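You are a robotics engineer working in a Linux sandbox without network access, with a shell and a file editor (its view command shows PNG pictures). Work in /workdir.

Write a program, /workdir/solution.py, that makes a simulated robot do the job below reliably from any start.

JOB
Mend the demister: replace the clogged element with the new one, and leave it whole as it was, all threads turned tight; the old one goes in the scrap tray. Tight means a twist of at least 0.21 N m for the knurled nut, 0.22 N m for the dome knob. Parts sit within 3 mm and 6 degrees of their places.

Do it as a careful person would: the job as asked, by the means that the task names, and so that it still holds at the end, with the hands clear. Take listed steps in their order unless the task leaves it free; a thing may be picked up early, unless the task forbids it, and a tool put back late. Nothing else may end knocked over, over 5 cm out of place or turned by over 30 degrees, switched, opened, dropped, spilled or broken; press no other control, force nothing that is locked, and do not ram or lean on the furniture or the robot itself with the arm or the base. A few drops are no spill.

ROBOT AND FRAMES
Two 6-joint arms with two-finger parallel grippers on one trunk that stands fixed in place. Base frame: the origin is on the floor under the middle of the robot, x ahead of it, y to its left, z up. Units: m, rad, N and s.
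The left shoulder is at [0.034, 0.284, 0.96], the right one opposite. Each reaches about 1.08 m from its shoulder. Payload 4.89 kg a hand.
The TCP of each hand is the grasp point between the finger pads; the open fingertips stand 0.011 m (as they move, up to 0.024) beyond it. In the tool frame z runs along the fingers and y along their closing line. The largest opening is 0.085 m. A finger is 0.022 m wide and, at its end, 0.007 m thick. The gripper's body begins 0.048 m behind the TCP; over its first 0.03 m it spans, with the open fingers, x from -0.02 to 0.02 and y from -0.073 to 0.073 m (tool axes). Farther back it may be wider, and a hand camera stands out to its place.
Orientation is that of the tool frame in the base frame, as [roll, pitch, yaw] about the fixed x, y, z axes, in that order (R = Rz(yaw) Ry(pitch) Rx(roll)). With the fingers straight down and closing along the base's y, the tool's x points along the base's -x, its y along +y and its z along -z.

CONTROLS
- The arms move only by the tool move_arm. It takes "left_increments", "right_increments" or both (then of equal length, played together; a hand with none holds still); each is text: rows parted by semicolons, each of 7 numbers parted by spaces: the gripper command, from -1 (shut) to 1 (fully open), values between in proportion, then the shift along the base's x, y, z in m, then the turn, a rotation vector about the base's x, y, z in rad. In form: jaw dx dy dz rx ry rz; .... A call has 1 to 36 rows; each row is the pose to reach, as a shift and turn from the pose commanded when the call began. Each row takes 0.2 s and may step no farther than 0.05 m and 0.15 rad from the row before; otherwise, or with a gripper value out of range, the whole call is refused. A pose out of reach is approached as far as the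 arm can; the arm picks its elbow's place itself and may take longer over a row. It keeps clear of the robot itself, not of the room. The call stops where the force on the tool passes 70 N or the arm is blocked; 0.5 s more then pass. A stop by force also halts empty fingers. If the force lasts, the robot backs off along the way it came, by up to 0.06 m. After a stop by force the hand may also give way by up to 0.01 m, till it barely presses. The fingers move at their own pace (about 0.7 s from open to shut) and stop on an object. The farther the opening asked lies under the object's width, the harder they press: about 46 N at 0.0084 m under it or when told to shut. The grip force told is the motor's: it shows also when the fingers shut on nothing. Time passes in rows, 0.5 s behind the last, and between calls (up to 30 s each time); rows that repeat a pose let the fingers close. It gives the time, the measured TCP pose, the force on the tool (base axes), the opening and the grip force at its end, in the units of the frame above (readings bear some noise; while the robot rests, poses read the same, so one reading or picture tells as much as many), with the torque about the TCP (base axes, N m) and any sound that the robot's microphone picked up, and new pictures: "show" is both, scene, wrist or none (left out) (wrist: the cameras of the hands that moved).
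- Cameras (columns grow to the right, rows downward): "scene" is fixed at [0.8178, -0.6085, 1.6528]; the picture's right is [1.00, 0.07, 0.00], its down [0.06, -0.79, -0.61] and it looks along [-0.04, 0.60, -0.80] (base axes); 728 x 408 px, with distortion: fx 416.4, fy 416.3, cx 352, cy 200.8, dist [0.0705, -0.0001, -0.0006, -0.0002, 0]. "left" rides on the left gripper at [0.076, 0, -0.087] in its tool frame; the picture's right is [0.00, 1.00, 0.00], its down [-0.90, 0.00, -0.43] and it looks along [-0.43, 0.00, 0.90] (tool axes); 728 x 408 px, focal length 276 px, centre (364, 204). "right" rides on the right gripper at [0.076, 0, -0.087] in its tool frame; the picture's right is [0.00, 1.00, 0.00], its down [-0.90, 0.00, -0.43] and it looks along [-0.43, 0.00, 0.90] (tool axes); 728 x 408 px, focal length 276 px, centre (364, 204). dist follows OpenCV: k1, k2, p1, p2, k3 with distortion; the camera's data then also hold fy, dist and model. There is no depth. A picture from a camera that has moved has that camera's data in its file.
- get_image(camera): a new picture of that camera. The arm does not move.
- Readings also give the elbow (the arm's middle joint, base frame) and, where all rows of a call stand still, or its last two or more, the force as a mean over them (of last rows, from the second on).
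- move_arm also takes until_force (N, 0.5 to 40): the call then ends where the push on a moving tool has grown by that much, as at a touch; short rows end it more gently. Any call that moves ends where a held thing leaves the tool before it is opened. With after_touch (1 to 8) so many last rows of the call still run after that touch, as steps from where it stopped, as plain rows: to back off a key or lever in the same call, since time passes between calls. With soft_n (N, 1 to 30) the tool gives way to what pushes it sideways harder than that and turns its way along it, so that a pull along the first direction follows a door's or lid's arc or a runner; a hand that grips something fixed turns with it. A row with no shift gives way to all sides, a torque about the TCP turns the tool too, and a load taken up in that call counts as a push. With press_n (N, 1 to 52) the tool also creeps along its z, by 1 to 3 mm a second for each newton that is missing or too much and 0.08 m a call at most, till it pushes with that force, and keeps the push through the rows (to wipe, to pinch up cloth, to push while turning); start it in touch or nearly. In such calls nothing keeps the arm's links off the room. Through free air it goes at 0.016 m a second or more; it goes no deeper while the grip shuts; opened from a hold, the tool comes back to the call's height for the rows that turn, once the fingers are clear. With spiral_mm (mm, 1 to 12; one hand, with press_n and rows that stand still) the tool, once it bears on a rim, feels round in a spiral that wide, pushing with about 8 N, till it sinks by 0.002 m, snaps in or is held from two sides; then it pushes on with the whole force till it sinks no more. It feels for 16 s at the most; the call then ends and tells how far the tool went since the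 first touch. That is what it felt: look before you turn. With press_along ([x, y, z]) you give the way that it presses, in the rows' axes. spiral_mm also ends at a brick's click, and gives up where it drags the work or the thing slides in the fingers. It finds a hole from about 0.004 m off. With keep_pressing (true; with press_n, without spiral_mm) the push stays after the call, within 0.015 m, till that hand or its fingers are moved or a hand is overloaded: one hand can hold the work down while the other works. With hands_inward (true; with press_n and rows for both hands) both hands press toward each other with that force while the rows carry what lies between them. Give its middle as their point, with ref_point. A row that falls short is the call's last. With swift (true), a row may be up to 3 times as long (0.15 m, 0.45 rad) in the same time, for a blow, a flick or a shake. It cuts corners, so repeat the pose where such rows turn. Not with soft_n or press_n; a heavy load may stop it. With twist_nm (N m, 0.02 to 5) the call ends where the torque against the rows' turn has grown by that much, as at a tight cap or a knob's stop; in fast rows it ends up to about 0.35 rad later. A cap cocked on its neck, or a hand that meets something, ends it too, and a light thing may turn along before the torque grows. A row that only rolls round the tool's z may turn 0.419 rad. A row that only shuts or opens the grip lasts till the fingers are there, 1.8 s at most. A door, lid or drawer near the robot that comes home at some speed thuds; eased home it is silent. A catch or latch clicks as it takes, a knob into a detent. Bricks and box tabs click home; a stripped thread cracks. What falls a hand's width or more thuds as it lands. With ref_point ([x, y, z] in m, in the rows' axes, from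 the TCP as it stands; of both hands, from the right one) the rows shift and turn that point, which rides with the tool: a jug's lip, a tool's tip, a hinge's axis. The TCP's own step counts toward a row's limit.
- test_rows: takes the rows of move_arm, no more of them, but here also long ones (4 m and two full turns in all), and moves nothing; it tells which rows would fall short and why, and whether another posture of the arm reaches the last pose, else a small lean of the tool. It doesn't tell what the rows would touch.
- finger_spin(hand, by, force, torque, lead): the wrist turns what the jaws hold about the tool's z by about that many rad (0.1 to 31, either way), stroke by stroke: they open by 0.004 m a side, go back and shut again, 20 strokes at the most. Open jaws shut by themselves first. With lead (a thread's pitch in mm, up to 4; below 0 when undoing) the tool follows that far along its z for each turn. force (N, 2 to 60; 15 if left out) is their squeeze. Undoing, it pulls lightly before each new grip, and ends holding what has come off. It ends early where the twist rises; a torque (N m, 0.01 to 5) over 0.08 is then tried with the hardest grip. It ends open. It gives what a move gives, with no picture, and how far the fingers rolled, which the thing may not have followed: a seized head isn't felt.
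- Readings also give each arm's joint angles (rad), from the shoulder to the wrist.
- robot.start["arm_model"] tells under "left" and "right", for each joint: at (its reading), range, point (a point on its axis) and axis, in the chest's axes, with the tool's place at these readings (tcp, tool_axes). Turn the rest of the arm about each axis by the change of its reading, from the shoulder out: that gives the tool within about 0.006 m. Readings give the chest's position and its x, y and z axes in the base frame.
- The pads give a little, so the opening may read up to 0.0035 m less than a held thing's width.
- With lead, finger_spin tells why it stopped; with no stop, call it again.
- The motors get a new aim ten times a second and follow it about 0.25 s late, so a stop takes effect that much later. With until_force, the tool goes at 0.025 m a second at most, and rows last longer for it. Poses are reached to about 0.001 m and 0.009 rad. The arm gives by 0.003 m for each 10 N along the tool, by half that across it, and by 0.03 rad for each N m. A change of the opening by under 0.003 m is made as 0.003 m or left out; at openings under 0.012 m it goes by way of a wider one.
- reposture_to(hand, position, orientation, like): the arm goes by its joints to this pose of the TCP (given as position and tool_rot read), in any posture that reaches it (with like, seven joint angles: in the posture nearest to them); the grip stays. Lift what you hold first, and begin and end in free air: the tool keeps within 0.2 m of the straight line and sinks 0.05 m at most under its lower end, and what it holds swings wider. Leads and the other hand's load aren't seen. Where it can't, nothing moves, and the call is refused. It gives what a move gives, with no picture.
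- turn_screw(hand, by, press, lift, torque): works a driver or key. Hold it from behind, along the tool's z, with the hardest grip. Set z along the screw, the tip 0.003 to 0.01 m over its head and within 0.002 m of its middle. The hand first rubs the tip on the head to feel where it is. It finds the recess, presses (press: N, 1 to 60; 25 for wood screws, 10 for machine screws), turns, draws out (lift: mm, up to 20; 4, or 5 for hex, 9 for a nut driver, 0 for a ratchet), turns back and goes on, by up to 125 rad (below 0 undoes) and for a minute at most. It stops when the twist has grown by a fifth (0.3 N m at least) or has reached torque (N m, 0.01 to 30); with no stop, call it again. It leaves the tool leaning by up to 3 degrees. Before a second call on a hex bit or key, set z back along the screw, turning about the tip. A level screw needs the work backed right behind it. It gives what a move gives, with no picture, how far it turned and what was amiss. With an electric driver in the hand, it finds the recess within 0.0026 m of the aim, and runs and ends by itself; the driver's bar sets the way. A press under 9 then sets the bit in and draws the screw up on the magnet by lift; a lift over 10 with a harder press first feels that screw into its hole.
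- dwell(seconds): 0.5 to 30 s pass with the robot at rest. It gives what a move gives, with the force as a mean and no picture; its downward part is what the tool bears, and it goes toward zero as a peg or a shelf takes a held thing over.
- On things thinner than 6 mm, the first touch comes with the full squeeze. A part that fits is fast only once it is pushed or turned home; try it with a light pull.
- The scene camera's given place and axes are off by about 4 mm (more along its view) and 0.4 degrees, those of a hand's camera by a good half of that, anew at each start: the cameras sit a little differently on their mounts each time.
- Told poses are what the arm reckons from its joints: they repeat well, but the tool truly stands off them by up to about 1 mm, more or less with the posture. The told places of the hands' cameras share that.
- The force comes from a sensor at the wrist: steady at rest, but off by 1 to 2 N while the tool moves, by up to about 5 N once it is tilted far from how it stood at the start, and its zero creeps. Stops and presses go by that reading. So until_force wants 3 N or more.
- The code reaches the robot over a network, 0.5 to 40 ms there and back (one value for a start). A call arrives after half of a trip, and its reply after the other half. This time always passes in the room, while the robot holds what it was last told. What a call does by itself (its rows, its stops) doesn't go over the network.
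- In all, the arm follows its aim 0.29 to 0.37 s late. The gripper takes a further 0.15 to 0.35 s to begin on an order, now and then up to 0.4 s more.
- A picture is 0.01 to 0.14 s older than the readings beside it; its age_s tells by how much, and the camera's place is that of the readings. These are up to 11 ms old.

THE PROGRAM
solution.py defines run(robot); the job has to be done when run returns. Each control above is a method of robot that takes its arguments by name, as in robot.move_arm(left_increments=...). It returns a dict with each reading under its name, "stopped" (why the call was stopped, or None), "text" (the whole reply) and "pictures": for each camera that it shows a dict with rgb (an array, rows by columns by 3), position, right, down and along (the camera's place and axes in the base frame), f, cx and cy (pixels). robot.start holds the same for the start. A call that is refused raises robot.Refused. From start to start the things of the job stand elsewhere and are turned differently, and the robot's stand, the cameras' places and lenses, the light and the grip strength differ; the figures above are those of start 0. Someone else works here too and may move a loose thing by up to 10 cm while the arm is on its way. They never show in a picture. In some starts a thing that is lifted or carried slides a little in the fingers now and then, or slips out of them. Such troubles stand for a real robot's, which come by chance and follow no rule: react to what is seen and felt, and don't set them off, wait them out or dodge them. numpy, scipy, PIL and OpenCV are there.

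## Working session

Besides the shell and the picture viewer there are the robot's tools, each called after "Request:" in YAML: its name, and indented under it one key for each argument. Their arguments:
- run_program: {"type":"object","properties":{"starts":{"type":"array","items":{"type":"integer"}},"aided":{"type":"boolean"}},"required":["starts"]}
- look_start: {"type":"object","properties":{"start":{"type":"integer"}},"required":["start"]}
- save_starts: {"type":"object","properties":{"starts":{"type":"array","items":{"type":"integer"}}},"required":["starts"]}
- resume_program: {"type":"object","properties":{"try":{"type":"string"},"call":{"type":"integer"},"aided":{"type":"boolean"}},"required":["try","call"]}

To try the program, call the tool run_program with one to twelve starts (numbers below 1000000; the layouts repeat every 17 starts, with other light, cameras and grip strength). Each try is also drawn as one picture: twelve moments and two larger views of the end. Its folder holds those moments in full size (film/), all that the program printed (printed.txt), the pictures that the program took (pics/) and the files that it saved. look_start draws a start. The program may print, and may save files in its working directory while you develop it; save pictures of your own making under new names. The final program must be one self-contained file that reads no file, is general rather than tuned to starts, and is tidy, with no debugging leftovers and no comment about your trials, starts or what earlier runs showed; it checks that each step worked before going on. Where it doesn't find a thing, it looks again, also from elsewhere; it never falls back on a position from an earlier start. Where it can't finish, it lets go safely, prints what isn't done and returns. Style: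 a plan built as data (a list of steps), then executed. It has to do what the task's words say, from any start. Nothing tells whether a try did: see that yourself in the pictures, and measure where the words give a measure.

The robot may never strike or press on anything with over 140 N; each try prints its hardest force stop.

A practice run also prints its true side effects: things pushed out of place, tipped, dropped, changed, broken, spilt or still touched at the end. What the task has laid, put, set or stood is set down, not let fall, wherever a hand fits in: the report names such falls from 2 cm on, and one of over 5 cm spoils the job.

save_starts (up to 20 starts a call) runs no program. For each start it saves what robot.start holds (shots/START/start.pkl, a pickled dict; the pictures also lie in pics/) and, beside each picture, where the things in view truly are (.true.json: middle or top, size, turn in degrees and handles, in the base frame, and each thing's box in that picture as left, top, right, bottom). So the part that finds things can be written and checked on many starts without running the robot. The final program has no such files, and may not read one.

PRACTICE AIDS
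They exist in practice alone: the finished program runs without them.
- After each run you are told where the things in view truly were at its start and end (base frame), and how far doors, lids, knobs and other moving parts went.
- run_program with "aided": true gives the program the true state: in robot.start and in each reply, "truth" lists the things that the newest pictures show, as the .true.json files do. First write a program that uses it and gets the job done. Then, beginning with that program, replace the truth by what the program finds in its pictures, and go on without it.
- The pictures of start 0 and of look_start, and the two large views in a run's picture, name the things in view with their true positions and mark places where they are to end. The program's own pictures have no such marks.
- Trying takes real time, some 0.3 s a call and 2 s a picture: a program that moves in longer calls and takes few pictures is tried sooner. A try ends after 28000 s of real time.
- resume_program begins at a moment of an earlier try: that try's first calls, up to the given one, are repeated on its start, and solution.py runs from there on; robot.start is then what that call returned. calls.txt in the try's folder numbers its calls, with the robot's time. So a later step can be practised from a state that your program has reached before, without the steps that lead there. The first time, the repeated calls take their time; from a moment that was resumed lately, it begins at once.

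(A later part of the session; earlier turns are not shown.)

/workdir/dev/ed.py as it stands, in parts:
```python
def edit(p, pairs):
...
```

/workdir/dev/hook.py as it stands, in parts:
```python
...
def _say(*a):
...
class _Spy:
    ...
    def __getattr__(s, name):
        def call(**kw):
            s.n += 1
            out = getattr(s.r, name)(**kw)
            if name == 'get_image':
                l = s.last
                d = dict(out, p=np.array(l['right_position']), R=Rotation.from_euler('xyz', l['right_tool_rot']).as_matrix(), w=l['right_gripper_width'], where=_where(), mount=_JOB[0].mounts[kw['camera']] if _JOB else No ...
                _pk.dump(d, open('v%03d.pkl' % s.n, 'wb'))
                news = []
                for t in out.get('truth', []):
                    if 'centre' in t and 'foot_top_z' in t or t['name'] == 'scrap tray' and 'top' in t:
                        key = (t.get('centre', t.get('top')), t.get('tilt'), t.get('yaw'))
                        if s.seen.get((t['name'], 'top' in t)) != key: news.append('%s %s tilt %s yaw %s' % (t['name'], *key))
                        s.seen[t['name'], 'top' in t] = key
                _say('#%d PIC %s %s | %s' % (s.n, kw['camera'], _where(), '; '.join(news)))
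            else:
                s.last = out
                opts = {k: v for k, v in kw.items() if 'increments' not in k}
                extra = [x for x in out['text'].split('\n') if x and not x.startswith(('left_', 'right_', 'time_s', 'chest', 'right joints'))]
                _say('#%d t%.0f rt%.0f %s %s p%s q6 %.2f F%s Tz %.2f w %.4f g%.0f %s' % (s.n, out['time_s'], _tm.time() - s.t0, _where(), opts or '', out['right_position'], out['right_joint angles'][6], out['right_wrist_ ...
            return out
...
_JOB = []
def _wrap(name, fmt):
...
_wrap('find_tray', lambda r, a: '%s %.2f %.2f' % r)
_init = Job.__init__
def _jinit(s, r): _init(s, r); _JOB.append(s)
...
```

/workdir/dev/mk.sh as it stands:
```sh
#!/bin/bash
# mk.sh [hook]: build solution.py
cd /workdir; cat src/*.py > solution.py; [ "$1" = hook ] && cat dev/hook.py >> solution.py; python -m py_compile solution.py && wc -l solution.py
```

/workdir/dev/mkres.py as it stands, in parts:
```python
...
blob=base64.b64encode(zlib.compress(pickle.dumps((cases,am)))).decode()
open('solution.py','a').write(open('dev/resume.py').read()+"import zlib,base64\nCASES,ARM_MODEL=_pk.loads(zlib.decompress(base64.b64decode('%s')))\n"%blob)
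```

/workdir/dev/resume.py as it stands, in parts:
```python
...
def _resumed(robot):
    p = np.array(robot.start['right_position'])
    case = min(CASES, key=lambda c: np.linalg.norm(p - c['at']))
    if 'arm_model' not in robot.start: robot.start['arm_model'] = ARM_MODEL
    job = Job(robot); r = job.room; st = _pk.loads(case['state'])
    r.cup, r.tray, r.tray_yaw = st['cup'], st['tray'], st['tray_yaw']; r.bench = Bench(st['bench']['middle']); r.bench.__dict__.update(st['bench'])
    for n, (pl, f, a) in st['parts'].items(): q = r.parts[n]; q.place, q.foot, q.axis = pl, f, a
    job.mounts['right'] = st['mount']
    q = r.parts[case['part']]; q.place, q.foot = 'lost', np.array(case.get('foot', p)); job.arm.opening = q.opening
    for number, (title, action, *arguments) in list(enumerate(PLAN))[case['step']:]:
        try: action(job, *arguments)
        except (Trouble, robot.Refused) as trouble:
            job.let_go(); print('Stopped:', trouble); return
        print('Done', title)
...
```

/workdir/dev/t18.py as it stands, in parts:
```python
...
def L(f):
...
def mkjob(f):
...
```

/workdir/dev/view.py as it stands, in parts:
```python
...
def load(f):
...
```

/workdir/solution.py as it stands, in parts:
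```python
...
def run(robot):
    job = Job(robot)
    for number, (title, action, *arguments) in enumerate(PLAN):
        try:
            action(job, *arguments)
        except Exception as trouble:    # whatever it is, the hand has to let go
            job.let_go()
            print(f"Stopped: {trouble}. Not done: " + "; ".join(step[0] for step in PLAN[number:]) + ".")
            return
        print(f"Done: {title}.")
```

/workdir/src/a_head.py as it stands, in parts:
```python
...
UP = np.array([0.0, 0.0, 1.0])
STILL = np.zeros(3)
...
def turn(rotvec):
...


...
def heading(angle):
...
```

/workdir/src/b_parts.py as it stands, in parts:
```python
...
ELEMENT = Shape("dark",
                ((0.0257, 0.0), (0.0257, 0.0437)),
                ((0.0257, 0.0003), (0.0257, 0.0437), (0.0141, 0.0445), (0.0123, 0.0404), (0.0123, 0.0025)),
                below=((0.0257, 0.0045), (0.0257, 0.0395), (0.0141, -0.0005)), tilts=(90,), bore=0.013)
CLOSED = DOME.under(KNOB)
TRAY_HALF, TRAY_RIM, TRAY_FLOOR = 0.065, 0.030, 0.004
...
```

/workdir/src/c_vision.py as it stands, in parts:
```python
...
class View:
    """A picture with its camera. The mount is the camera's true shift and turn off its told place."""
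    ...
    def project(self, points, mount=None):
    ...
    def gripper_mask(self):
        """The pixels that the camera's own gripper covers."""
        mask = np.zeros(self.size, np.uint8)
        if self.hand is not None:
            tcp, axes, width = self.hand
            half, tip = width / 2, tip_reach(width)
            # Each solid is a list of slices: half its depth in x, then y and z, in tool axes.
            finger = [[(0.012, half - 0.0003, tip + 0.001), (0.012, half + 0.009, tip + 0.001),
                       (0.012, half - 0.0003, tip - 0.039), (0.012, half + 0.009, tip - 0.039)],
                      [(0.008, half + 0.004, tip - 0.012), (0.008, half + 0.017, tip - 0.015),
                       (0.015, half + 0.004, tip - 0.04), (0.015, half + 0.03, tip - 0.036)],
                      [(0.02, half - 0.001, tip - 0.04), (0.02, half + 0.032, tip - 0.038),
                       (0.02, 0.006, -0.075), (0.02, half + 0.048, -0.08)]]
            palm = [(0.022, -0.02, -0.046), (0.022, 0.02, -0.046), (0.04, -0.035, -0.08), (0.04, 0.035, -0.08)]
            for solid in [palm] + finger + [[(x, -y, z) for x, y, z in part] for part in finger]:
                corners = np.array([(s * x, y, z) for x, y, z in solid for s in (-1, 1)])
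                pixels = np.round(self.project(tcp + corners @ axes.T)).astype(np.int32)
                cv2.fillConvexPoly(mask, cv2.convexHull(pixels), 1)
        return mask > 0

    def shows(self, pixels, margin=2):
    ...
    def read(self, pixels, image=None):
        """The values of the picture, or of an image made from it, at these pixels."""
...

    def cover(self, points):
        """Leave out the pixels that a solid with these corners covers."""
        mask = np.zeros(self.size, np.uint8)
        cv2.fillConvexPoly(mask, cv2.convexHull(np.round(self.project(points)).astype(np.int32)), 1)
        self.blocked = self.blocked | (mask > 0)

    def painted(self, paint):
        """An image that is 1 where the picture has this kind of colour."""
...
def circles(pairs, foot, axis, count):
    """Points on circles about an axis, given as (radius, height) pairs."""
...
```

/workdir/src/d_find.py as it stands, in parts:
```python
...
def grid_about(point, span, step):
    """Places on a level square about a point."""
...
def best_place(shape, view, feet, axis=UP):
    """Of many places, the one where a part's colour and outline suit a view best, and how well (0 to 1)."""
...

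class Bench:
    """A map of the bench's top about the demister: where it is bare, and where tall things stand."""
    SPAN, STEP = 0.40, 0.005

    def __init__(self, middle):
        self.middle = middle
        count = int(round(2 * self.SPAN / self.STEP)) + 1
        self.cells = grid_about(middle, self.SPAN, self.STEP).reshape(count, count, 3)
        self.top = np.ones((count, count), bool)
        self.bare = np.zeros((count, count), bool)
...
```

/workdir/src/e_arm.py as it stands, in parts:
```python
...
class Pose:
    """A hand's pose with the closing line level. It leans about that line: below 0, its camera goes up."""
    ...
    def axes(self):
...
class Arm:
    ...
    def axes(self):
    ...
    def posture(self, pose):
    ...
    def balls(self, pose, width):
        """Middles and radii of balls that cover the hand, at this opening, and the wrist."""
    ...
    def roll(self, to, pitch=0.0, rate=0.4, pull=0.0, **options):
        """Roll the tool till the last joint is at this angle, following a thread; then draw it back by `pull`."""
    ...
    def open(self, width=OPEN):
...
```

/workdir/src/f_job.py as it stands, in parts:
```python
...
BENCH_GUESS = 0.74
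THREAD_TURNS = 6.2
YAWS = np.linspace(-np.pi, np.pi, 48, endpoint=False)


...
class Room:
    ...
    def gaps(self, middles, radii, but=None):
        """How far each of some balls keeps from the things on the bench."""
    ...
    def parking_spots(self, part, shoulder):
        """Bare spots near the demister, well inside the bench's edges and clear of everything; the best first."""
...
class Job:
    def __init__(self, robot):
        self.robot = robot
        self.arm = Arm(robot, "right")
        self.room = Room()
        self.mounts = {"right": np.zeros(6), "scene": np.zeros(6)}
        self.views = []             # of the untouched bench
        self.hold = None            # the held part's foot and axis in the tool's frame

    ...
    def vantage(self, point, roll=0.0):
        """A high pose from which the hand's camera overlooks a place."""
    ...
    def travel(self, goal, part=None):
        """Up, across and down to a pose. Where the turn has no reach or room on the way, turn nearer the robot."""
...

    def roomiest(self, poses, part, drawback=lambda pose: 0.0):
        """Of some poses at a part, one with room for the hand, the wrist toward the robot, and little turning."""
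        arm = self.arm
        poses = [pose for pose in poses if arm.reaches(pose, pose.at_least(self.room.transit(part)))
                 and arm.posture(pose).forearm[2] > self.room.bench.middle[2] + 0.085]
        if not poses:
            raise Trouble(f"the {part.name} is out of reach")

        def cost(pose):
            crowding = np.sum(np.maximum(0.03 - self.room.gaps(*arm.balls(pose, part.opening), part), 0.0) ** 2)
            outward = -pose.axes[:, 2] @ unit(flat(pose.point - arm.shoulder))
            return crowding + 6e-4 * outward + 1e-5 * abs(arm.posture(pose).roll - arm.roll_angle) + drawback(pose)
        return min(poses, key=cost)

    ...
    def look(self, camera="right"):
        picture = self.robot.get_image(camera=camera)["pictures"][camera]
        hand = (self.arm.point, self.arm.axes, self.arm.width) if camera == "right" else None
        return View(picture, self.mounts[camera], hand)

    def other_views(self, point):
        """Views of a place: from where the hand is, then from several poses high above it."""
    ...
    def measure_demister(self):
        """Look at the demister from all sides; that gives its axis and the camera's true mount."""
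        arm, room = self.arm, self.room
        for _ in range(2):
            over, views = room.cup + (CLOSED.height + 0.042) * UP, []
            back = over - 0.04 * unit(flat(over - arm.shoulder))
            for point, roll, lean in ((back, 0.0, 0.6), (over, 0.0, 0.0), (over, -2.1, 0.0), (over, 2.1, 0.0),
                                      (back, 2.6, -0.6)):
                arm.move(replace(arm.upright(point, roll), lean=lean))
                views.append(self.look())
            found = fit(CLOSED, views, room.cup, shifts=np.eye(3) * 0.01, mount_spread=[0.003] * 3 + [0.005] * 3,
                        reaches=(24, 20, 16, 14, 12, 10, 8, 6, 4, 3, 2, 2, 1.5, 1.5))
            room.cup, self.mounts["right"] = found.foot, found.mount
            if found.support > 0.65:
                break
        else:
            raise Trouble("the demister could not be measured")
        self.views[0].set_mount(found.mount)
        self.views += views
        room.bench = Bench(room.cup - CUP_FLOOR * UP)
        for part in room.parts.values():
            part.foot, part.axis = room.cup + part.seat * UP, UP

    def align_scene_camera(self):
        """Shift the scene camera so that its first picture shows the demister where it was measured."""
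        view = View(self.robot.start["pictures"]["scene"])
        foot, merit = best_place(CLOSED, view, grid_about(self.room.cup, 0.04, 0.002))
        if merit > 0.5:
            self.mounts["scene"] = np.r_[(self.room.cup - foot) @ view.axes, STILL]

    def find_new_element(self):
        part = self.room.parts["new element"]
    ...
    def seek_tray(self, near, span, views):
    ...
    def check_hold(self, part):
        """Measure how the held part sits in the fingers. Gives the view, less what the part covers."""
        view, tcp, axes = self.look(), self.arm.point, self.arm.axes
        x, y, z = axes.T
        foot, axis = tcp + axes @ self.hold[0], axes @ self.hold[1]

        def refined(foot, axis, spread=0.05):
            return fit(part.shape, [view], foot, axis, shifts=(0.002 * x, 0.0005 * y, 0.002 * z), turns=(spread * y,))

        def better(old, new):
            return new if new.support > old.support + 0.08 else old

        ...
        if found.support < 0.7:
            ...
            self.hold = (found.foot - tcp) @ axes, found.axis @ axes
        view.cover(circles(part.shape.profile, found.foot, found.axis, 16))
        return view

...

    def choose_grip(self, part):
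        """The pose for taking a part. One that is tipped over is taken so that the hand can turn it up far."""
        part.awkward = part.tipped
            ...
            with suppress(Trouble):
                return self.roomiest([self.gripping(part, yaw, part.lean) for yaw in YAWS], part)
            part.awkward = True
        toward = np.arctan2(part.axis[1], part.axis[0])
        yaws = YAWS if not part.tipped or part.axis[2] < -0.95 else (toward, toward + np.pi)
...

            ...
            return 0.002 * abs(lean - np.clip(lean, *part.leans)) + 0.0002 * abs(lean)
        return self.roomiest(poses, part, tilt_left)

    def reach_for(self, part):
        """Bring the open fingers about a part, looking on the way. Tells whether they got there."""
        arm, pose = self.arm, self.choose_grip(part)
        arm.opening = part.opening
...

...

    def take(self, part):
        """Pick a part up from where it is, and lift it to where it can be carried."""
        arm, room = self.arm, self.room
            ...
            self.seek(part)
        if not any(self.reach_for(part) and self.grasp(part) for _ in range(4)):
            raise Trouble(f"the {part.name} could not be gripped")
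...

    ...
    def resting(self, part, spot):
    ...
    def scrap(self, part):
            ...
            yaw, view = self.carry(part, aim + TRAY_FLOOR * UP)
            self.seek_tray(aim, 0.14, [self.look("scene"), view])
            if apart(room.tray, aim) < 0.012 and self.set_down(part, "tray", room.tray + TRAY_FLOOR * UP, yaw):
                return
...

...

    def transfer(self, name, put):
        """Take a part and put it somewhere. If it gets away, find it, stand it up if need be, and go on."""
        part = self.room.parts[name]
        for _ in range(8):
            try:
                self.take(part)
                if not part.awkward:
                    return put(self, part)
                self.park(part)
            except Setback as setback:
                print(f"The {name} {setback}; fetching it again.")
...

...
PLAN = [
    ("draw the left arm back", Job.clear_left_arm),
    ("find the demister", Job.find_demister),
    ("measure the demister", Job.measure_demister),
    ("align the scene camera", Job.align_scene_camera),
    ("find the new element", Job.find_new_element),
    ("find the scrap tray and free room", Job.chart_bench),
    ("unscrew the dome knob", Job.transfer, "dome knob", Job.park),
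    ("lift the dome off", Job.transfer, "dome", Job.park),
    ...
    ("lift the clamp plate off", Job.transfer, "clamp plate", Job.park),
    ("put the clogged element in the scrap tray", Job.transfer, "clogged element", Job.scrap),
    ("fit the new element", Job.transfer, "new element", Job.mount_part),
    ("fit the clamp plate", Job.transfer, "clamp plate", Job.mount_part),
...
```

```bash
cd /workdir; rm -rf dev/src_v3; cp -r src dev/src_v3; cat > /tmp/e1.py <<'E'
exec(open('/workdir/dev/ed.py').read())
edit('src/c_vision.py',[
('''    def cover(self, points):
        """Leave out the pixels that a solid with these corners covers."""
        mask = np.zeros(self.size, np.uint8)
        cv2.fillConvexPoly(mask, cv2.convexHull(np.round(self.project(points)).astype(np.int32)), 1)
        self.blocked = self.blocked | (mask > 0)
''','''    def silhouette(self, corners):
        """The pixels that a solid with these corners covers."""
        hull = cv2.convexHull(np.round(self.project(corners)).astype(np.int32))
        return cv2.fillConvexPoly(np.zeros(self.size, np.uint8), hull, 1) > 0
'''),
('''        mask = np.zeros(self.size, np.uint8)
        if self.hand''','''        mask = np.zeros(self.size, bool)
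        if self.hand'''),
('''                pixels = np.round(self.project(tcp + corners @ axes.T)).astype(np.int32)
                cv2.fillConvexPoly(mask, cv2.convexHull(pixels), 1)
        return mask > 0
''','''                mask |= self.silhouette(tcp + corners @ axes.T)
        return mask
''')])
edit('src/d_find.py',[
('''class Bench:
''','''def shows_tray(view, middle, yaw):
    """Whether the yellow that a view shows about a place, however little, is that of the tray standing there."""
    box = np.array([(x, y, z) for x in (-TRAY_HALF, TRAY_HALF) for y in (-TRAY_HALF, TRAY_HALF) for z in (0, TRAY_RIM)])
    tray, around = (view.silhouette(middle + size * box @ turn(yaw * UP).T) & ~view.blocked for size in (1.0, 1.4))
    yellow = (view.painted("yellow") > 0) & around
    return (tray & yellow).sum() > 0.7 * (tray | yellow).sum()


class Bench:
''')])
edit('src/f_job.py',[
('''        self.mounts = {"right": np.zeros(6), "scene": np.zeros(6)}
''','''        self.mount = np.zeros(6)    # of the hand's camera
'''),
('''        picture = self.robot.get_image(camera=camera)["pictures"][camera]
        hand = (self.arm.point, self.arm.axes, self.arm.width) if camera == "right" else None
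        return View(picture, self.mounts[camera], hand)
''','''        picture = self.robot.get_image(camera=camera)["pictures"][camera]
        if camera == "scene":
            return View(picture)
        return View(picture, self.mount, (self.arm.point, self.arm.axes, self.arm.width))
'''),
('room.cup, self.mounts["right"] = found.foot, found.mount','room.cup, self.mount = found.foot, found.mount'),
('''    def align_scene_camera(self):
        """Shift the scene camera so that its first picture shows the demister where it was measured."""
        view = View(self.robot.start["pictures"]["scene"])
        foot, merit = best_place(CLOSED, view, grid_about(self.room.cup, 0.04, 0.002))
        if merit > 0.5:
            self.mounts["scene"] = np.r_[(self.room.cup - foot) @ view.axes, STILL]

''',''),
('''    ("align the scene camera", Job.align_scene_camera),
''',''),
('view.cover(circles(part.shape.profile, found.foot, found.axis, 16))','view.blocked |= view.silhouette(circles(part.shape.profile, found.foot, found.axis, 16))'),
('''            self.seek_tray(aim, 0.14, [self.look("scene"), view])
''','''            if not shows_tray(view, room.tray, room.tray_yaw):
                self.travel(self.vantage(aim, np.copysign(1.4, self.arm.roll_angle)), part)
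                self.seek_tray(aim, 0.14, [self.look()])
'''),
('''    def roomiest(self, poses, part, drawback=lambda pose: 0.0):
        """Of some poses at a part, one with room for the hand, the wrist toward the robot, and little turning."""
''','''    def roomiest(self, poses, part, roll, drawback=lambda pose: 0.0):
        """Of some poses at a part, one with room for the hand, the wrist toward the robot, and about this roll."""
'''),
('1e-5 * abs(arm.posture(pose).roll - arm.roll_angle)','TURN_W * abs(arm.posture(pose).roll - roll)'),
('''    def choose_grip(self, part):
''','''    def choose_grip(self, part, roll):
'''),
('for yaw in YAWS], part)\n            part.awkward','for yaw in YAWS], part, roll)\n            part.awkward'),
('return self.roomiest(poses, part, tilt_left)','return self.roomiest(poses, part, self.arm.roll_angle, tilt_left)'),
('''    def reach_for(self, part):''','''    def reach_for(self, part, roll):'''),
('self.arm, self.choose_grip(part)','self.arm, self.choose_grip(part, roll)'),
('''    def take(self, part):
        """Pick a part up from where it is, and lift it to where it can be carried."""''','''    def take(self, part, roll):
        """Pick a part up, if there is room with the last joint at this angle, and lift it to be carried."""'''),
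('any(self.reach_for(part) and','any(self.reach_for(part, roll) and'),
('''for yaw in YAWS], part)

    def has_room''','''for yaw in YAWS], part, self.arm.roll_angle)

    def roll_at(self, part, place):
        """The last joint's angle at which a part is best put in a place."""
        room, arm = self.room, self.arm
        if part.pitch:
            return -arm.ROLL_END
        spots = {"bench": room.parking_spots(part, arm.shoulder), "tray": [room.tray], "demister": [room.cup]}
        for spot in spots[place]:
            with suppress(Trouble):
                poses = [Pose(spot + part.grip * UP, yaw, part.lean) for yaw in YAWS]
                return arm.posture(self.roomiest(poses, part, arm.roll_angle)).roll
        return arm.roll_angle

    def has_room'''),
('''    def transfer(self, name, put):''','''    def transfer(self, name, place):'''),
('''        part = self.room.parts[name]
        for _ in range(8):
            try:
                self.take(part)
                if not part.awkward:
                    return put(self, part)
''','''        part = self.room.parts[name]
        put = {"bench": self.park, "tray": self.scrap, "demister": self.mount_part}[place]
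        for _ in range(8):
            try:
                self.take(part, self.roll_at(part, place))
                if not part.awkward:
                    return put(part)
'''),
('THREAD_TURNS = 6.2\n','THREAD_TURNS = 6.2\nTURN_W = 1e-5\n'),
])
s=open('src/f_job.py').read()
s=s.replace(', Job.park),',', "bench"),').replace(', Job.scrap),',', "tray"),').replace(', Job.mount_part),',', "demister"),')
open('src/f_job.py','w').write(s)
s=open('dev/hook.py').read()
s=s.replace("mount=_JOB[0].mounts[kw['camera']] if _JOB else None","mount=_JOB[0].mount if _JOB and kw['camera'] == 'right' else None").replace("job.mounts['right']","job.mount")
s=s.replace("_init = Job.__init__","_wrap('shows_tray', lambda r, a: r)\n_init = Job.__init__")
open('dev/hook.py','w').write(s)
s=open('dev/resume.py').read().replace("job.mounts['right']","job.mount"); open('dev/resume.py','w').write(s)
E
python /tmp/e1.py; dev/mk.sh; cat > dev/t30.py <<'E'
exec(open('/workdir/dev/t18.py').read().split("if __name__")[0])
def setroll(job,roll):
    job.arm.reading=dict(job.arm.reading); job.arm.reading['right_joint angles']=[0,0,0,0,0,0,roll]
def sim(f):
    job=mkjob(f); arm,room=job.arm,job.room; setroll(job,2.6); out=[]
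    for step in PLAN:
        if step[1] is not Job.transfer: continue
        part=room.parts[step[2]]; place=step[3]
        g=job.choose_grip(part,job.roll_at(part,place)); r0=arm.posture(g).roll
        gap0=room.gaps(*arm.balls(g,part.opening),part).min()
        if part.pitch and place=='bench': r0=-2.9; gap0=1
        setroll(job,r0); job.hold=(part.foot-g.point)@g.axes*[1,0,1],UP@g.axes; part.place='hand'
        if place=='bench': spot=next(s for s in room.parking_spots(part,arm.shoulder) if job.has_room(part,s))
        else: spot=room.tray+TRAY_FLOOR*UP if place=='tray' else room.cup+part.rest*UP
        p=job.resting(part,spot); r1=arm.posture(p).roll; gap1=room.gaps(*arm.balls(p,part.opening),part).min()
        if part.pitch and place=='demister': r1=-2.9; gap1=1
        out.append((abs(r1-r0),gap0,gap1)); setroll(job,-1.0 if part.pitch and place=='demister' else r1)
        part.place,part.foot=place,(room.cup+part.seat*UP if place=='demister' else spot)
    return out
fs=sorted(glob.glob('runs/019_*/state05.pkl'))+['runs/020_start%d/state06.pkl'%n for n in (131,132,133,134,135)]
for TURN_W in map(float,sys.argv[1:]):
    a=np.array([sim(f) for f in fs])
    print('w',TURN_W); print(' turn mean',a[...,0].mean(0).round(1),'max',a[...,0].max(0).round(1)); print(' min gap take',(1000*a[...,1].min(0)).round(),'put',(1000*a[...,2].min(0)).round(),flush=True)
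E
grep -h "STEP" runs/019_start119/log.txt | head -7; (python dev/t30.py 1e-5 6e-5 > /tmp/a.txt 2>&1 &  python dev/t30.py 3e-5 1.2e-4 > /tmp/b.txt 2>&1; wait; cat /tmp/a.txt /tmp/b.txt)
```

```text
1380 solution.py
==== STEP 0 draw the left arm back call 0
==== STEP 1 find the demister call 1
==== STEP 2 measure the demister call 4
==== STEP 3 find the new element call 15
==== STEP 4 find the scrap tray and free room call 15
==== STEP 5 unscrew the dome knob call 15
==== STEP 6 lift the dome off call 74
w 1e-05
 turn mean [1.  0.  0.4 0.  0.2 0.2 0.  0.3 0.  1. ] max [1.2 0.1 1.9 0.  0.8 0.8 0.  0.9 0.1 1.2]
 min gap take [1000.   16. 1000.    6.    8.   13.   24.   29.   70.   29.] put [  29.   69.   26.   24.   15.    8.    6. 1000.   16. 1000.]
w 6e-05
 turn mean [0.9 0.  0.3 0.  0.3 0.1 0.  0.2 0.  0.9] max [1.2 0.1 1.9 0.1 0.8 0.6 0.  0.9 0.1 1.2]
 min gap take [1000.   16. 1000.    6.    8.   12.   23.   27.   70.   23.] put [  23.   69.   26.   22.   15.    8.    6. 1000.   16. 1000.]
w 3e-05
 turn mean [1.  0.  0.4 0.  0.2 0.2 0.  0.2 0.  1. ] max [1.2 0.1 1.9 0.  0.8 0.8 0.  0.9 0.1 1.2]
 min gap take [1000.   16. 1000.    6.    8.   12.   23.   28.   70.   29.] put [  29.   69.   26.   23.   15.    8.    6. 1000.   16. 1000.]
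w 0.00012
 turn mean [0.5 0.  0.2 0.1 0.4 0.1 0.  0.1 0.  0.3] max [1.2 0.1 1.  0.6 1.1 0.5 0.  0.8 0.1 1.2]
 min gap take [1000.   16. 1000.    6.    8.   12.   16.   26.   70.   21.] put [  21.   74.   17.   19.   15.    8.    6. 1000.   16. 1000.]
```

```bash
cd /workdir; sed -i '/^TURN_W/d; s/TURN_W \* abs/3e-5 * abs/' src/f_job.py; cat > dev/t31.py <<'E'
exec(open('/workdir/dev/t18.py').read().split("if __name__")[0])
import re
def iou(view,middle,yaw):
    box = np.array([(x, y, z) for x in (-TRAY_HALF, TRAY_HALF) for y in (-TRAY_HALF, TRAY_HALF) for z in (0, TRAY_RIM)])
    tray, around = (view.silhouette(middle + size * box @ turn(yaw * UP).T) & ~view.blocked for size in (1.0, 1.4))
    yellow = (view.painted("yellow") > 0) & around
    return (tray & yellow).sum() / max((tray | yellow).sum(),1), tray.sum()
for d in sorted(glob.glob('runs/01[789]_*')+glob.glob('runs/020_*')):
    if not os.path.exists(d+'/log.txt'): continue
    t=open(d+'/log.txt').read()
    m=re.search(r'#(\d+) PIC right look<check_hold<carry<scrap.*\n +fit foot \[(.*?)\] axis \[(.*?)\]',t)
    if not m: continue
    st=pickle.load(open(d+'/state07.pkl','rb')); v=L(d+'/v%03d.pkl'%int(m[1]))
    foot,axis=(np.array(m[k].split(),float) for k in (2,3))
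    v.blocked|=v.silhouette(circles(ELEMENT.profile,foot,axis,16))
    a,n=iou(v,st['tray'],st['tray_yaw'])
    print(d[5:],'%.2f n%d'%(a,n),' '.join('%.2f'%max(iou(v,st['tray']+s*heading(h),st['tray_yaw'])[0] for h in np.arange(12)*np.pi/6) for s in (0.012,0.02,0.03,0.05,0.1)))
E
python dev/t31.py
```

```text
017_start100 0.74 n2787 0.87 0.64 0.51 0.35 0.17
017_start101 0.88 n3119 0.71 0.56 0.45 0.30 0.14
017_start103 0.88 n3214 0.73 0.59 0.48 0.35 0.16
017_start105 0.90 n3084 0.74 0.58 0.46 0.33 0.16
017_start107 0.94 n3360 0.74 0.61 0.50 0.36 0.17
017_start85 0.91 n2927 0.73 0.61 0.48 0.32 0.14
017_start87 0.92 n2883 0.74 0.56 0.45 0.32 0.15
017_start89 0.91 n3301 0.73 0.61 0.49 0.35 0.16
017_start92 0.93 n2793 0.68 0.52 0.40 0.28 0.14
017_start95 0.88 n3681 0.81 0.67 0.53 0.38 0.19
017_start96 0.81 n2927 0.75 0.54 0.42 0.28 0.15
017_start98 0.95 n3132 0.71 0.56 0.45 0.32 0.16
018_start106 0.87 n2824 0.70 0.55 0.43 0.31 0.15
018_start109 0.94 n2678 0.71 0.57 0.44 0.31 0.15
019_start119 0.91 n3784 0.73 0.59 0.48 0.35 0.16
019_start120 0.91 n4361 0.74 0.63 0.54 0.39 0.18
019_start121 0.85 n3025 0.67 0.49 0.40 0.29 0.13
019_start122 0.88 n3052 0.72 0.58 0.47 0.34 0.16
019_start123 0.92 n3544 0.76 0.62 0.51 0.37 0.17
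019_start124 0.93 n2706 0.69 0.55 0.43 0.31 0.14
019_start125 0.96 n2902 0.69 0.55 0.44 0.31 0.15
019_start126 0.95 n3205 0.72 0.58 0.47 0.33 0.16
019_start127 0.89 n2963 0.71 0.51 0.41 0.30 0.14
019_start128 0.93 n7640 0.86 0.76 0.66 0.49 0.24
019_start129 0.87 n3149 0.81 0.68 0.53 0.35 0.17
019_start130 0.77 n2628 0.80 0.62 0.45 0.29 0.16
020_start131 0.89 n2865 0.75 0.63 0.50 0.33 0.16
020_start132 0.87 n2762 0.75 0.58 0.42 0.28 0.14
020_start133 0.84 n3014 0.75 0.54 0.42 0.28 0.13
020_start135 0.92 n3034 0.74 0.61 0.49 0.36 0.17
020_start136 0.95 n3402 0.78 0.65 0.53 0.40 0.17
020_start137 0.88 n3283 0.76 0.62 0.51 0.36 0.18
020_start138 0.87 n4331 0.77 0.66 0.55 0.57 0.62
020_start140 0.90 n2917 0.75 0.60 0.49 0.35 0.16
020_start143 0.88 n2742 0.71 0.52 0.40 0.29 0.14
020_start146 0.88 n2842 0.75 0.59 0.46 0.31 0.16
020_start147 0.84 n2699 0.68 0.53 0.42 0.30 0.17
```

```bash
cd /workdir; dev/mk.sh hook; cat >> solution.py <<'E'

# ======================= experiment: falsify the stored tray position
_scrap = Job.scrap; _once = []
def _shifted(job, part):
    if not _once:
        _once.append(1); c = job.room.cup; g = np.random.default_rng(int(abs(c[0] * 1e7 + c[1] * 1e8)))
        if g.random() < 0.6:
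            away = -np.pi / 4 + g.choice([0, np.pi]) + g.uniform(-1.2, 0.3)
            d = g.uniform(0.025, 0.09) * heading(away); _say('!!!! TRAY BELIEF', job.room.tray, 'shifted by', d); job.room.tray = job.room.tray + d
    return _scrap(job, part)
Job.scrap = _shifted
E
sed -i 's/        print(f"Done: {title}.")/        pass/' solution.py; python -m py_compile solution.py
```

```text
1454 solution.py
```

Request:
run_program:
  starts: [168,161,166,151,150,152,153,156,157,163,164,160]
  aided: true

```text
start 168: the program ran to its end; ended at 730 s after 362 calls; force stops 0; side effects: none; picture: runs/026_start168/film.png
truly, at the start (base frame, m): element middle [0.811, -0.348, 0.762], turned -167.0 degrees; filter dome middle [0.728, -0.191, 0.818], turned -45.0 degrees; dome knob middle [0.728, -0.191, 0.878], turned -45.0 degrees; scrap tray top [0.958, -0.411, 0.744], turned -62.0 degrees; fire hose cabinet right door middle [0.498, 0.42, 1.1], turned to 0.0 degrees (shut 0.0, open 100.0)
truly, at the end (base frame, m): element middle [0.728, -0.191, 0.79], turned -152.0 degrees; filter dome middle [0.729, -0.191, 0.818], turned -41.0 degrees; dome knob middle [0.728, -0.191, 0.878], turned -171.0 degrees; clogged element middle [0.956, -0.414, 0.766], turned -59.0 degrees; scrap tray top [0.958, -0.411, 0.744], turned -62.0 degrees; fire hose cabinet right door middle [0.498, 0.42, 1.1], turned to 0.0 degrees (shut 0.0, open 100.0)
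truly, parts that move: fire hose cabinet right door turns from 0 (shut) to 100 (open) degrees: 0 at the start, 0 to 0 on the way, 0 at the end; blue mailer left inner wall turns from 90 (shut) to 0 (open) degrees: 0 at the start, 0 to 0 on the way, 0 at the end; blue mailer left wall top turns from 90 (shut) to 0 (open) degrees: 0 at the start, 0 to 0 on the way, 0 at the end; blue mailer left outer wall turns from 90 (shut) to 0 (open) degrees: -0 at the start, -0 to -0 on the way, -0 at the end; blue mailer left back ear turns from 90 (shut) to 0 (open) degrees: 0 at the start, 0 to 0 on the way, 0 at the end; blue mailer left front ear turns from 90 (shut) to 0 (open) degrees: -0 at the start, -0 to -0 on the way, -0 at the end; blue mailer left lid wing turns from 90 (shut) to 0 (open) degrees: 0 at the start, 0 to 0 on the way, 0 at the end
The dome slipped out of the fingers; fetching it again.

start 161: the program ran to its end; ended at 718 s after 348 calls; force stops 0; side effects: none; picture: runs/026_start161/film.png
truly, at the start (base frame, m): element middle [0.699, -0.132, 0.762], turned 55.0 degrees; filter dome middle [0.799, -0.049, 0.818], turned -45.0 degrees; dome knob middle [0.799, -0.049, 0.878], turned -45.0 degrees; scrap tray top [0.951, -0.168, 0.744], turned 2.0 degrees; fire hose cabinet right door middle [0.568, 0.561, 1.1], turned to 0.0 degrees (shut 0.0, open 100.0)
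truly, at the end (base frame, m): element middle [0.799, -0.049, 0.79], turned 56.0 degrees; filter dome middle [0.8, -0.05, 0.818], turned -45.0 degrees; dome knob middle [0.799, -0.049, 0.878], turned -173.0 degrees; clogged element middle [0.949, -0.166, 0.766], turned -30.0 degrees; scrap tray top [0.951, -0.168, 0.744], turned 2.0 degrees; fire hose cabinet right door middle [0.568, 0.561, 1.1], turned to 0.0 degrees (shut 0.0, open 100.0); scrap tray middle [0.951, -0.168, 0.755], turned 2.0 degrees
truly, parts that move: fire hose cabinet right door turns from 0 (shut) to 100 (open) degrees: 0 at the start, 0 to 0 on the way, 0 at the end

start 166: the program ran to its end; ended at 724 s after 345 calls; force stops 0; side effects: none; picture: runs/026_start166/film.png
truly, at the start (base frame, m): element middle [0.896, -0.037, 0.762], turned -156.0 degrees; filter dome middle [0.764, -0.085, 0.818], turned -45.0 degrees; dome knob middle [0.764, -0.085, 0.878], turned -45.0 degrees; scrap tray top [0.929, -0.245, 0.744], turned 77.0 degrees; fire hose cabinet right door middle [0.533, 0.526, 1.1], turned to 0.0 degrees (shut 0.0, open 100.0)
truly, at the end (base frame, m): element middle [0.764, -0.086, 0.79], turned -171.0 degrees; filter dome middle [0.764, -0.086, 0.818], turned -45.0 degrees; dome knob middle [0.764, -0.085, 0.878], turned -171.0 degrees; clogged element middle [0.928, -0.245, 0.766], turned -50.0 degrees; scrap tray top [0.929, -0.245, 0.744], turned 77.0 degrees; fire hose cabinet right door middle [0.533, 0.526, 1.1], turned to 0.0 degrees (shut 0.0, open 100.0); scrap tray middle [0.929, -0.245, 0.755], turned 77.0 degrees
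truly, parts that move: fire hose cabinet right door turns from 0 (shut) to 100 (open) degrees: 0 at the start, 0 to 0 on the way, 0 at the end; blue mailer left inner wall turns from 90 (shut) to 0 (open) degrees: 0 at the start, 0 to 0 on the way, 0 at the end

start 151: the program ran to its end; ended at 926 s after 450 calls; force stops 0; side effects: none; picture: runs/026_start151/film.png
truly, at the start (base frame, m): element middle [0.811, -0.348, 0.762], turned -167.0 degrees; filter dome middle [0.728, -0.191, 0.818], turned -45.0 degrees; dome knob middle [0.728, -0.191, 0.878], turned -45.0 degrees; scrap tray top [0.958, -0.411, 0.744], turned -62.0 degrees; fire hose cabinet right door middle [0.498, 0.42, 1.1], turned to 0.0 degrees (shut 0.0, open 100.0)
truly, at the end (base frame, m): element middle [0.728, -0.191, 0.79], turned -151.0 degrees; filter dome middle [0.729, -0.192, 0.818], turned -45.0 degrees; dome knob middle [0.728, -0.191, 0.878], turned -164.0 degrees; clogged element middle [0.955, -0.403, 0.766], turned -57.0 degrees; scrap tray top [0.958, -0.411, 0.744], turned -62.0 degrees; fire hose cabinet right door middle [0.498, 0.42, 1.1], turned to 0.0 degrees (shut 0.0, open 100.0)
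truly, parts that move: fire hose cabinet right door turns from 0 (shut) to 100 (open) degrees: 0 at the start, 0 to 0 on the way, 0 at the end; blue mailer left inner wall turns from 90 (shut) to 0 (open) degrees: 0 at the start, 0 to 0 on the way, 0 at the end; blue mailer left wall top turns from 90 (shut) to 0 (open) degrees: 0 at the start, 0 to 0 on the way, 0 at the end; blue mailer left outer wall turns from 90 (shut) to 0 (open) degrees: -0 at the start, -0 to -0 on the way, -0 at the end; blue mailer left front ear turns from 90 (shut) to 0 (open) degrees: -0 at the start, -0 to -0 on the way, -0 at the end
The knurled nut slipped out of the fingers; fetching it again.
The knurled nut slipped out of the fingers; fetching it again.
The knurled nut does not stand where it was put; fetching it again.

start 150: the program ran to its end; ended at 762 s after 367 calls; force stops 0; side effects: none; picture: runs/026_start150/film.png
truly, at the start (base frame, m): element middle [0.737, -0.256, 0.762], turned -48.0 degrees; filter dome middle [0.764, -0.085, 0.818], turned -45.0 degrees; dome knob middle [0.764, -0.085, 0.878], turned -45.0 degrees; scrap tray top [1.016, -0.3, 0.744], turned -8.0 degrees; fire hose cabinet right door middle [0.533, 0.526, 1.1], turned to 0.0 degrees (shut 0.0, open 100.0)
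truly, at the end (base frame, m): element middle [0.764, -0.085, 0.79], turned -33.0 degrees; filter dome middle [0.763, -0.086, 0.818], turned -50.0 degrees; dome knob middle [0.764, -0.085, 0.878], turned -171.0 degrees; clogged element middle [1.016, -0.301, 0.766], turned -90.0 degrees; scrap tray top [1.017, -0.3, 0.744], turned -8.0 degrees; fire hose cabinet right door middle [0.533, 0.526, 1.1], turned to 0.0 degrees (shut 0.0, open 100.0)
truly, parts that move: fire hose cabinet right door turns from 0 (shut) to 100 (open) degrees: 0 at the start, 0 to 0 on the way, 0 at the end; blue mailer left inner wall turns from 90 (shut) to 0 (open) degrees: 0 at the start, 0 to 0 on the way, 0 at the end; blue mailer left lid wing turns from 90 (shut) to 0 (open) degrees: 0 at the start, 0 to 0 on the way, 0 at the end

start 152: the program ran to its end; ended at 710 s after 345 calls; force stops 0; side effects: none; picture: runs/026_start152/film.png
truly, at the start (base frame, m): element middle [0.83, -0.208, 0.762], turned 17.0 degrees; filter dome middle [0.799, -0.049, 0.818], turned -45.0 degrees; dome knob middle [0.799, -0.049, 0.878], turned -45.0 degrees; scrap tray top [0.999, -0.286, 0.744], turned -27.0 degrees; fire hose cabinet right door middle [0.568, 0.561, 1.1], turned to 0.0 degrees (shut 0.0, open 100.0)
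truly, at the end (base frame, m): element middle [0.799, -0.05, 0.79], turned 26.0 degrees; filter dome middle [0.799, -0.05, 0.818], turned -46.0 degrees; dome knob middle [0.799, -0.049, 0.878], turned -168.0 degrees; clogged element middle [0.999, -0.285, 0.766], turned -58.0 degrees; scrap tray top [1.0, -0.285, 0.744], turned -27.0 degrees; fire hose cabinet right door middle [0.568, 0.561, 1.1], turned to 0.0 degrees (shut 0.0, open 100.0)
truly, parts that move: fire hose cabinet right door turns from 0 (shut) to 100 (open) degrees: 0 at the start, 0 to 0 on the way, 0 at the end; blue mailer left inner wall turns from 90 (shut) to 0 (open) degrees: 0 at the start, 0 to 0 on the way, 0 at the end; blue mailer left wall top turns from 90 (shut) to 0 (open) degrees: 0 at the start, 0 to 0 on the way, 0 at the end; blue mailer left outer wall turns from 90 (shut) to 0 (open) degrees: -0 at the start, -0 to -0 on the way, -0 at the end; blue mailer left back ear turns from 90 (shut) to 0 (open) degrees: 0 at the start, 0 to 0 on the way, 0 at the end; blue mailer left front ear turns from 90 (shut) to 0 (open) degrees: -0 at the start, -0 to -0 on the way, -0 at the end

start 153: the program ran to its end; ended at 737 s after 369 calls; force stops 0; side effects: none; picture: runs/026_start153/film.png
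truly, at the start (base frame, m): element middle [0.864, -0.068, 0.762], turned 41.0 degrees; filter dome middle [0.764, -0.085, 0.818], turned -45.0 degrees; dome knob middle [0.764, -0.085, 0.878], turned -45.0 degrees; scrap tray top [0.874, -0.232, 0.744], turned -60.0 degrees; fire hose cabinet right door middle [0.533, 0.526, 1.1], turned to 0.0 degrees (shut 0.0, open 100.0)
truly, at the end (base frame, m): element middle [0.764, -0.084, 0.79], turned 70.0 degrees; filter dome middle [0.765, -0.085, 0.818], turned -43.0 degrees; dome knob middle [0.764, -0.085, 0.878], turned 177.0 degrees; clogged element middle [0.872, -0.23, 0.766], turned -59.0 degrees; scrap tray top [0.874, -0.232, 0.744], turned -60.0 degrees; fire hose cabinet right door middle [0.533, 0.526, 1.1], turned to 0.0 degrees (shut 0.0, open 100.0); scrap tray middle [0.874, -0.232, 0.755], turned -60.0 degrees
truly, parts that move: fire hose cabinet right door turns from 0 (shut) to 100 (open) degrees: 0 at the start, 0 to 0 on the way, 0 at the end

start 156: the program ran to its end; ended at 772 s after 374 calls; force stops 0; side effects: none; picture: runs/026_start156/film.png
truly, at the start (base frame, m): element middle [0.813, -0.215, 0.762], turned 21.0 degrees; filter dome middle [0.764, -0.085, 0.818], turned -45.0 degrees; dome knob middle [0.764, -0.085, 0.878], turned -45.0 degrees; scrap tray top [0.926, -0.364, 0.744], turned -38.0 degrees; fire hose cabinet right door middle [0.533, 0.526, 1.1], turned to 0.0 degrees (shut 0.0, open 100.0)
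truly, at the end (base frame, m): element middle [0.763, -0.085, 0.79], turned 29.0 degrees; filter dome middle [0.765, -0.086, 0.818], turned -45.0 degrees; dome knob middle [0.764, -0.085, 0.878], turned 171.0 degrees; clogged element middle [0.925, -0.364, 0.766], turned -66.0 degrees; scrap tray top [0.926, -0.364, 0.744], turned -38.0 degrees; fire hose cabinet right door middle [0.533, 0.526, 1.1], turned to 0.0 degrees (shut 0.0, open 100.0)
truly, parts that move: fire hose cabinet right door turns from 0 (shut) to 100 (open) degrees: 0 at the start, 0 to 0 on the way, 0 at the end; blue mailer left inner wall turns from 90 (shut) to 0 (open) degrees: 0 at the start, 0 to 0 on the way, 0 at the end; blue mailer left outer wall turns from 90 (shut) to 0 (open) degrees: -0 at the start, -0 to -0 on the way, -0 at the end; blue mailer left front ear turns from 90 (shut) to 0 (open) degrees: -0 at the start, -0 to -0 on the way, -0 at the end; blue mailer left wall top turns from 90 (shut) to 0 (open) degrees: 0 at the start, 0 to 0 on the way, 0 at the end; blue mailer left back ear turns from 90 (shut) to 0 (open) degrees: 0 at the start, 0 to 0 on the way, 0 at the end
The knurled nut slipped out of the fingers; fetching it again.

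start 157: the program ran to its end; ended at 730 s after 363 calls; force stops 0; side effects: none; picture: runs/026_start157/film.png
truly, at the start (base frame, m): element middle [0.645, -0.217, 0.762], turned 14.0 degrees; filter dome middle [0.764, -0.156, 0.818], turned -45.0 degrees; dome knob middle [0.764, -0.156, 0.878], turned -45.0 degrees; scrap tray top [0.856, -0.298, 0.744], turned 117.0 degrees; scrap tray middle [0.856, -0.298, 0.755], turned 117.0 degrees; fire hose cabinet right door middle [0.533, 0.455, 1.1], turned to 0.0 degrees (shut 0.0, open 100.0)
truly, at the end (base frame, m): element middle [0.764, -0.155, 0.79], turned 13.0 degrees; filter dome middle [0.764, -0.155, 0.818], turned -45.0 degrees; dome knob middle [0.764, -0.156, 0.878], turned -173.0 degrees; clogged element middle [0.856, -0.296, 0.766], turned -52.0 degrees; scrap tray top [0.856, -0.298, 0.744], turned 117.0 degrees; fire hose cabinet right door middle [0.533, 0.455, 1.1], turned to 0.0 degrees (shut 0.0, open 100.0); scrap tray middle [0.856, -0.298, 0.755], turned 117.0 degrees; demister leaflet middle [1.005, -0.093, 0.873], turned -29.0 degrees
truly, parts that move: fire hose cabinet right door turns from 0 (shut) to 100 (open) degrees: 0 at the start, 0 to 0 on the way, 0 at the end

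start 163: the program ran to its end; ended at 733 s after 349 calls; force stops 0; side effects: none; picture: runs/026_start163/film.png
truly, at the start (base frame, m): element middle [0.829, -0.29, 0.762], turned 121.0 degrees; filter dome middle [0.834, -0.085, 0.818], turned -45.0 degrees; dome knob middle [0.834, -0.085, 0.878], turned -45.0 degrees; scrap tray top [0.974, -0.232, 0.744], turned 139.0 degrees
truly, at the end (base frame, m): element middle [0.834, -0.085, 0.79], turned 136.0 degrees; filter dome middle [0.835, -0.085, 0.818], turned -52.0 degrees; dome knob middle [0.834, -0.085, 0.878], turned -173.0 degrees; clogged element middle [0.97, -0.229, 0.766], turned -58.0 degrees; scrap tray top [0.974, -0.232, 0.744], turned 139.0 degrees; scrap tray middle [0.974, -0.232, 0.755], turned 139.0 degrees; fire hose cabinet right door middle [0.604, 0.526, 1.1], turned to 0.0 degrees (shut 0.0, open 100.0)
truly, parts that move: fire hose cabinet right door turns from 0 (shut) to 100 (open) degrees: 0 at the start, 0 to 0 on the way, 0 at the end

start 164: the program ran to its end; ended at 703 s after 346 calls; force stops 0; side effects: none; picture: runs/026_start164/film.png
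truly, at the start (base frame, m): element middle [0.681, -0.291, 0.762], turned 56.0 degrees; filter dome middle [0.764, -0.226, 0.818], turned -45.0 degrees; dome knob middle [0.764, -0.226, 0.878], turned -45.0 degrees; scrap tray top [0.867, -0.434, 0.744], turned -108.0 degrees; fire hose cabinet right door middle [0.533, 0.385, 1.1], turned to 0.0 degrees (shut 0.0, open 100.0)
truly, at the end (base frame, m): element middle [0.763, -0.226, 0.79], turned 40.0 degrees; filter dome middle [0.763, -0.227, 0.818], turned -45.0 degrees; dome knob middle [0.764, -0.226, 0.878], turned -172.0 degrees; clogged element middle [0.863, -0.435, 0.766], turned -44.0 degrees; scrap tray top [0.867, -0.434, 0.744], turned -108.0 degrees; fire hose cabinet right door middle [0.533, 0.385, 1.1], turned to 0.0 degrees (shut 0.0, open 100.0); demister leaflet middle [0.958, -0.092, 0.873], turned -59.0 degrees; scrap tray middle [0.867, -0.434, 0.755], turned -108.0 degrees
truly, parts that move: fire hose cabinet right door turns from 0 (shut) to 100 (open) degrees: 0 at the start, 0 to 0 on the way, 0 at the end; blue mailer left inner wall turns from 90 (shut) to 0 (open) degrees: 0 at the start, 0 to 0 on the way, 0 at the end

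start 160: the program ran to its end; ended at 778 s after 381 calls; force stops 0; side effects: none; picture: runs/026_start160/film.png
truly, at the start (base frame, m): element middle [0.698, -0.165, 0.762], turned -166.0 degrees; filter dome middle [0.799, -0.12, 0.818], turned -45.0 degrees; dome knob middle [0.799, -0.12, 0.878], turned -45.0 degrees; scrap tray top [0.918, -0.348, 0.744], turned -35.0 degrees; fire hose cabinet right door middle [0.569, 0.491, 1.1], turned to 0.0 degrees (shut 0.0, open 100.0)
truly, at the end (base frame, m): element middle [0.799, -0.12, 0.79], turned 172.0 degrees; filter dome middle [0.799, -0.12, 0.818], turned -45.0 degrees; dome knob middle [0.799, -0.12, 0.878], turned -164.0 degrees; clogged element middle [0.918, -0.349, 0.766], turned -66.0 degrees; scrap tray top [0.919, -0.348, 0.744], turned -35.0 degrees; fire hose cabinet right door middle [0.569, 0.491, 1.1], turned to 0.0 degrees (shut 0.0, open 100.0); demister leaflet middle [0.993, 0.018, 0.873], turned -65.0 degrees; scrap tray middle [0.919, -0.348, 0.755], turned -35.0 degrees
truly, parts that move: fire hose cabinet right door turns from 0 (shut) to 100 (open) degrees: 0 at the start, 0 to 0 on the way, 0 at the end; blue mailer left inner wall turns from 90 (shut) to 0 (open) degrees: 0 at the start, 0 to 0 on the way, 0 at the end; blue mailer left wall top turns from 90 (shut) to 0 (open) degrees: 0 at the start, 0 to 0 on the way, 0 at the end
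The new element slipped out of the fingers; fetching it again.
```

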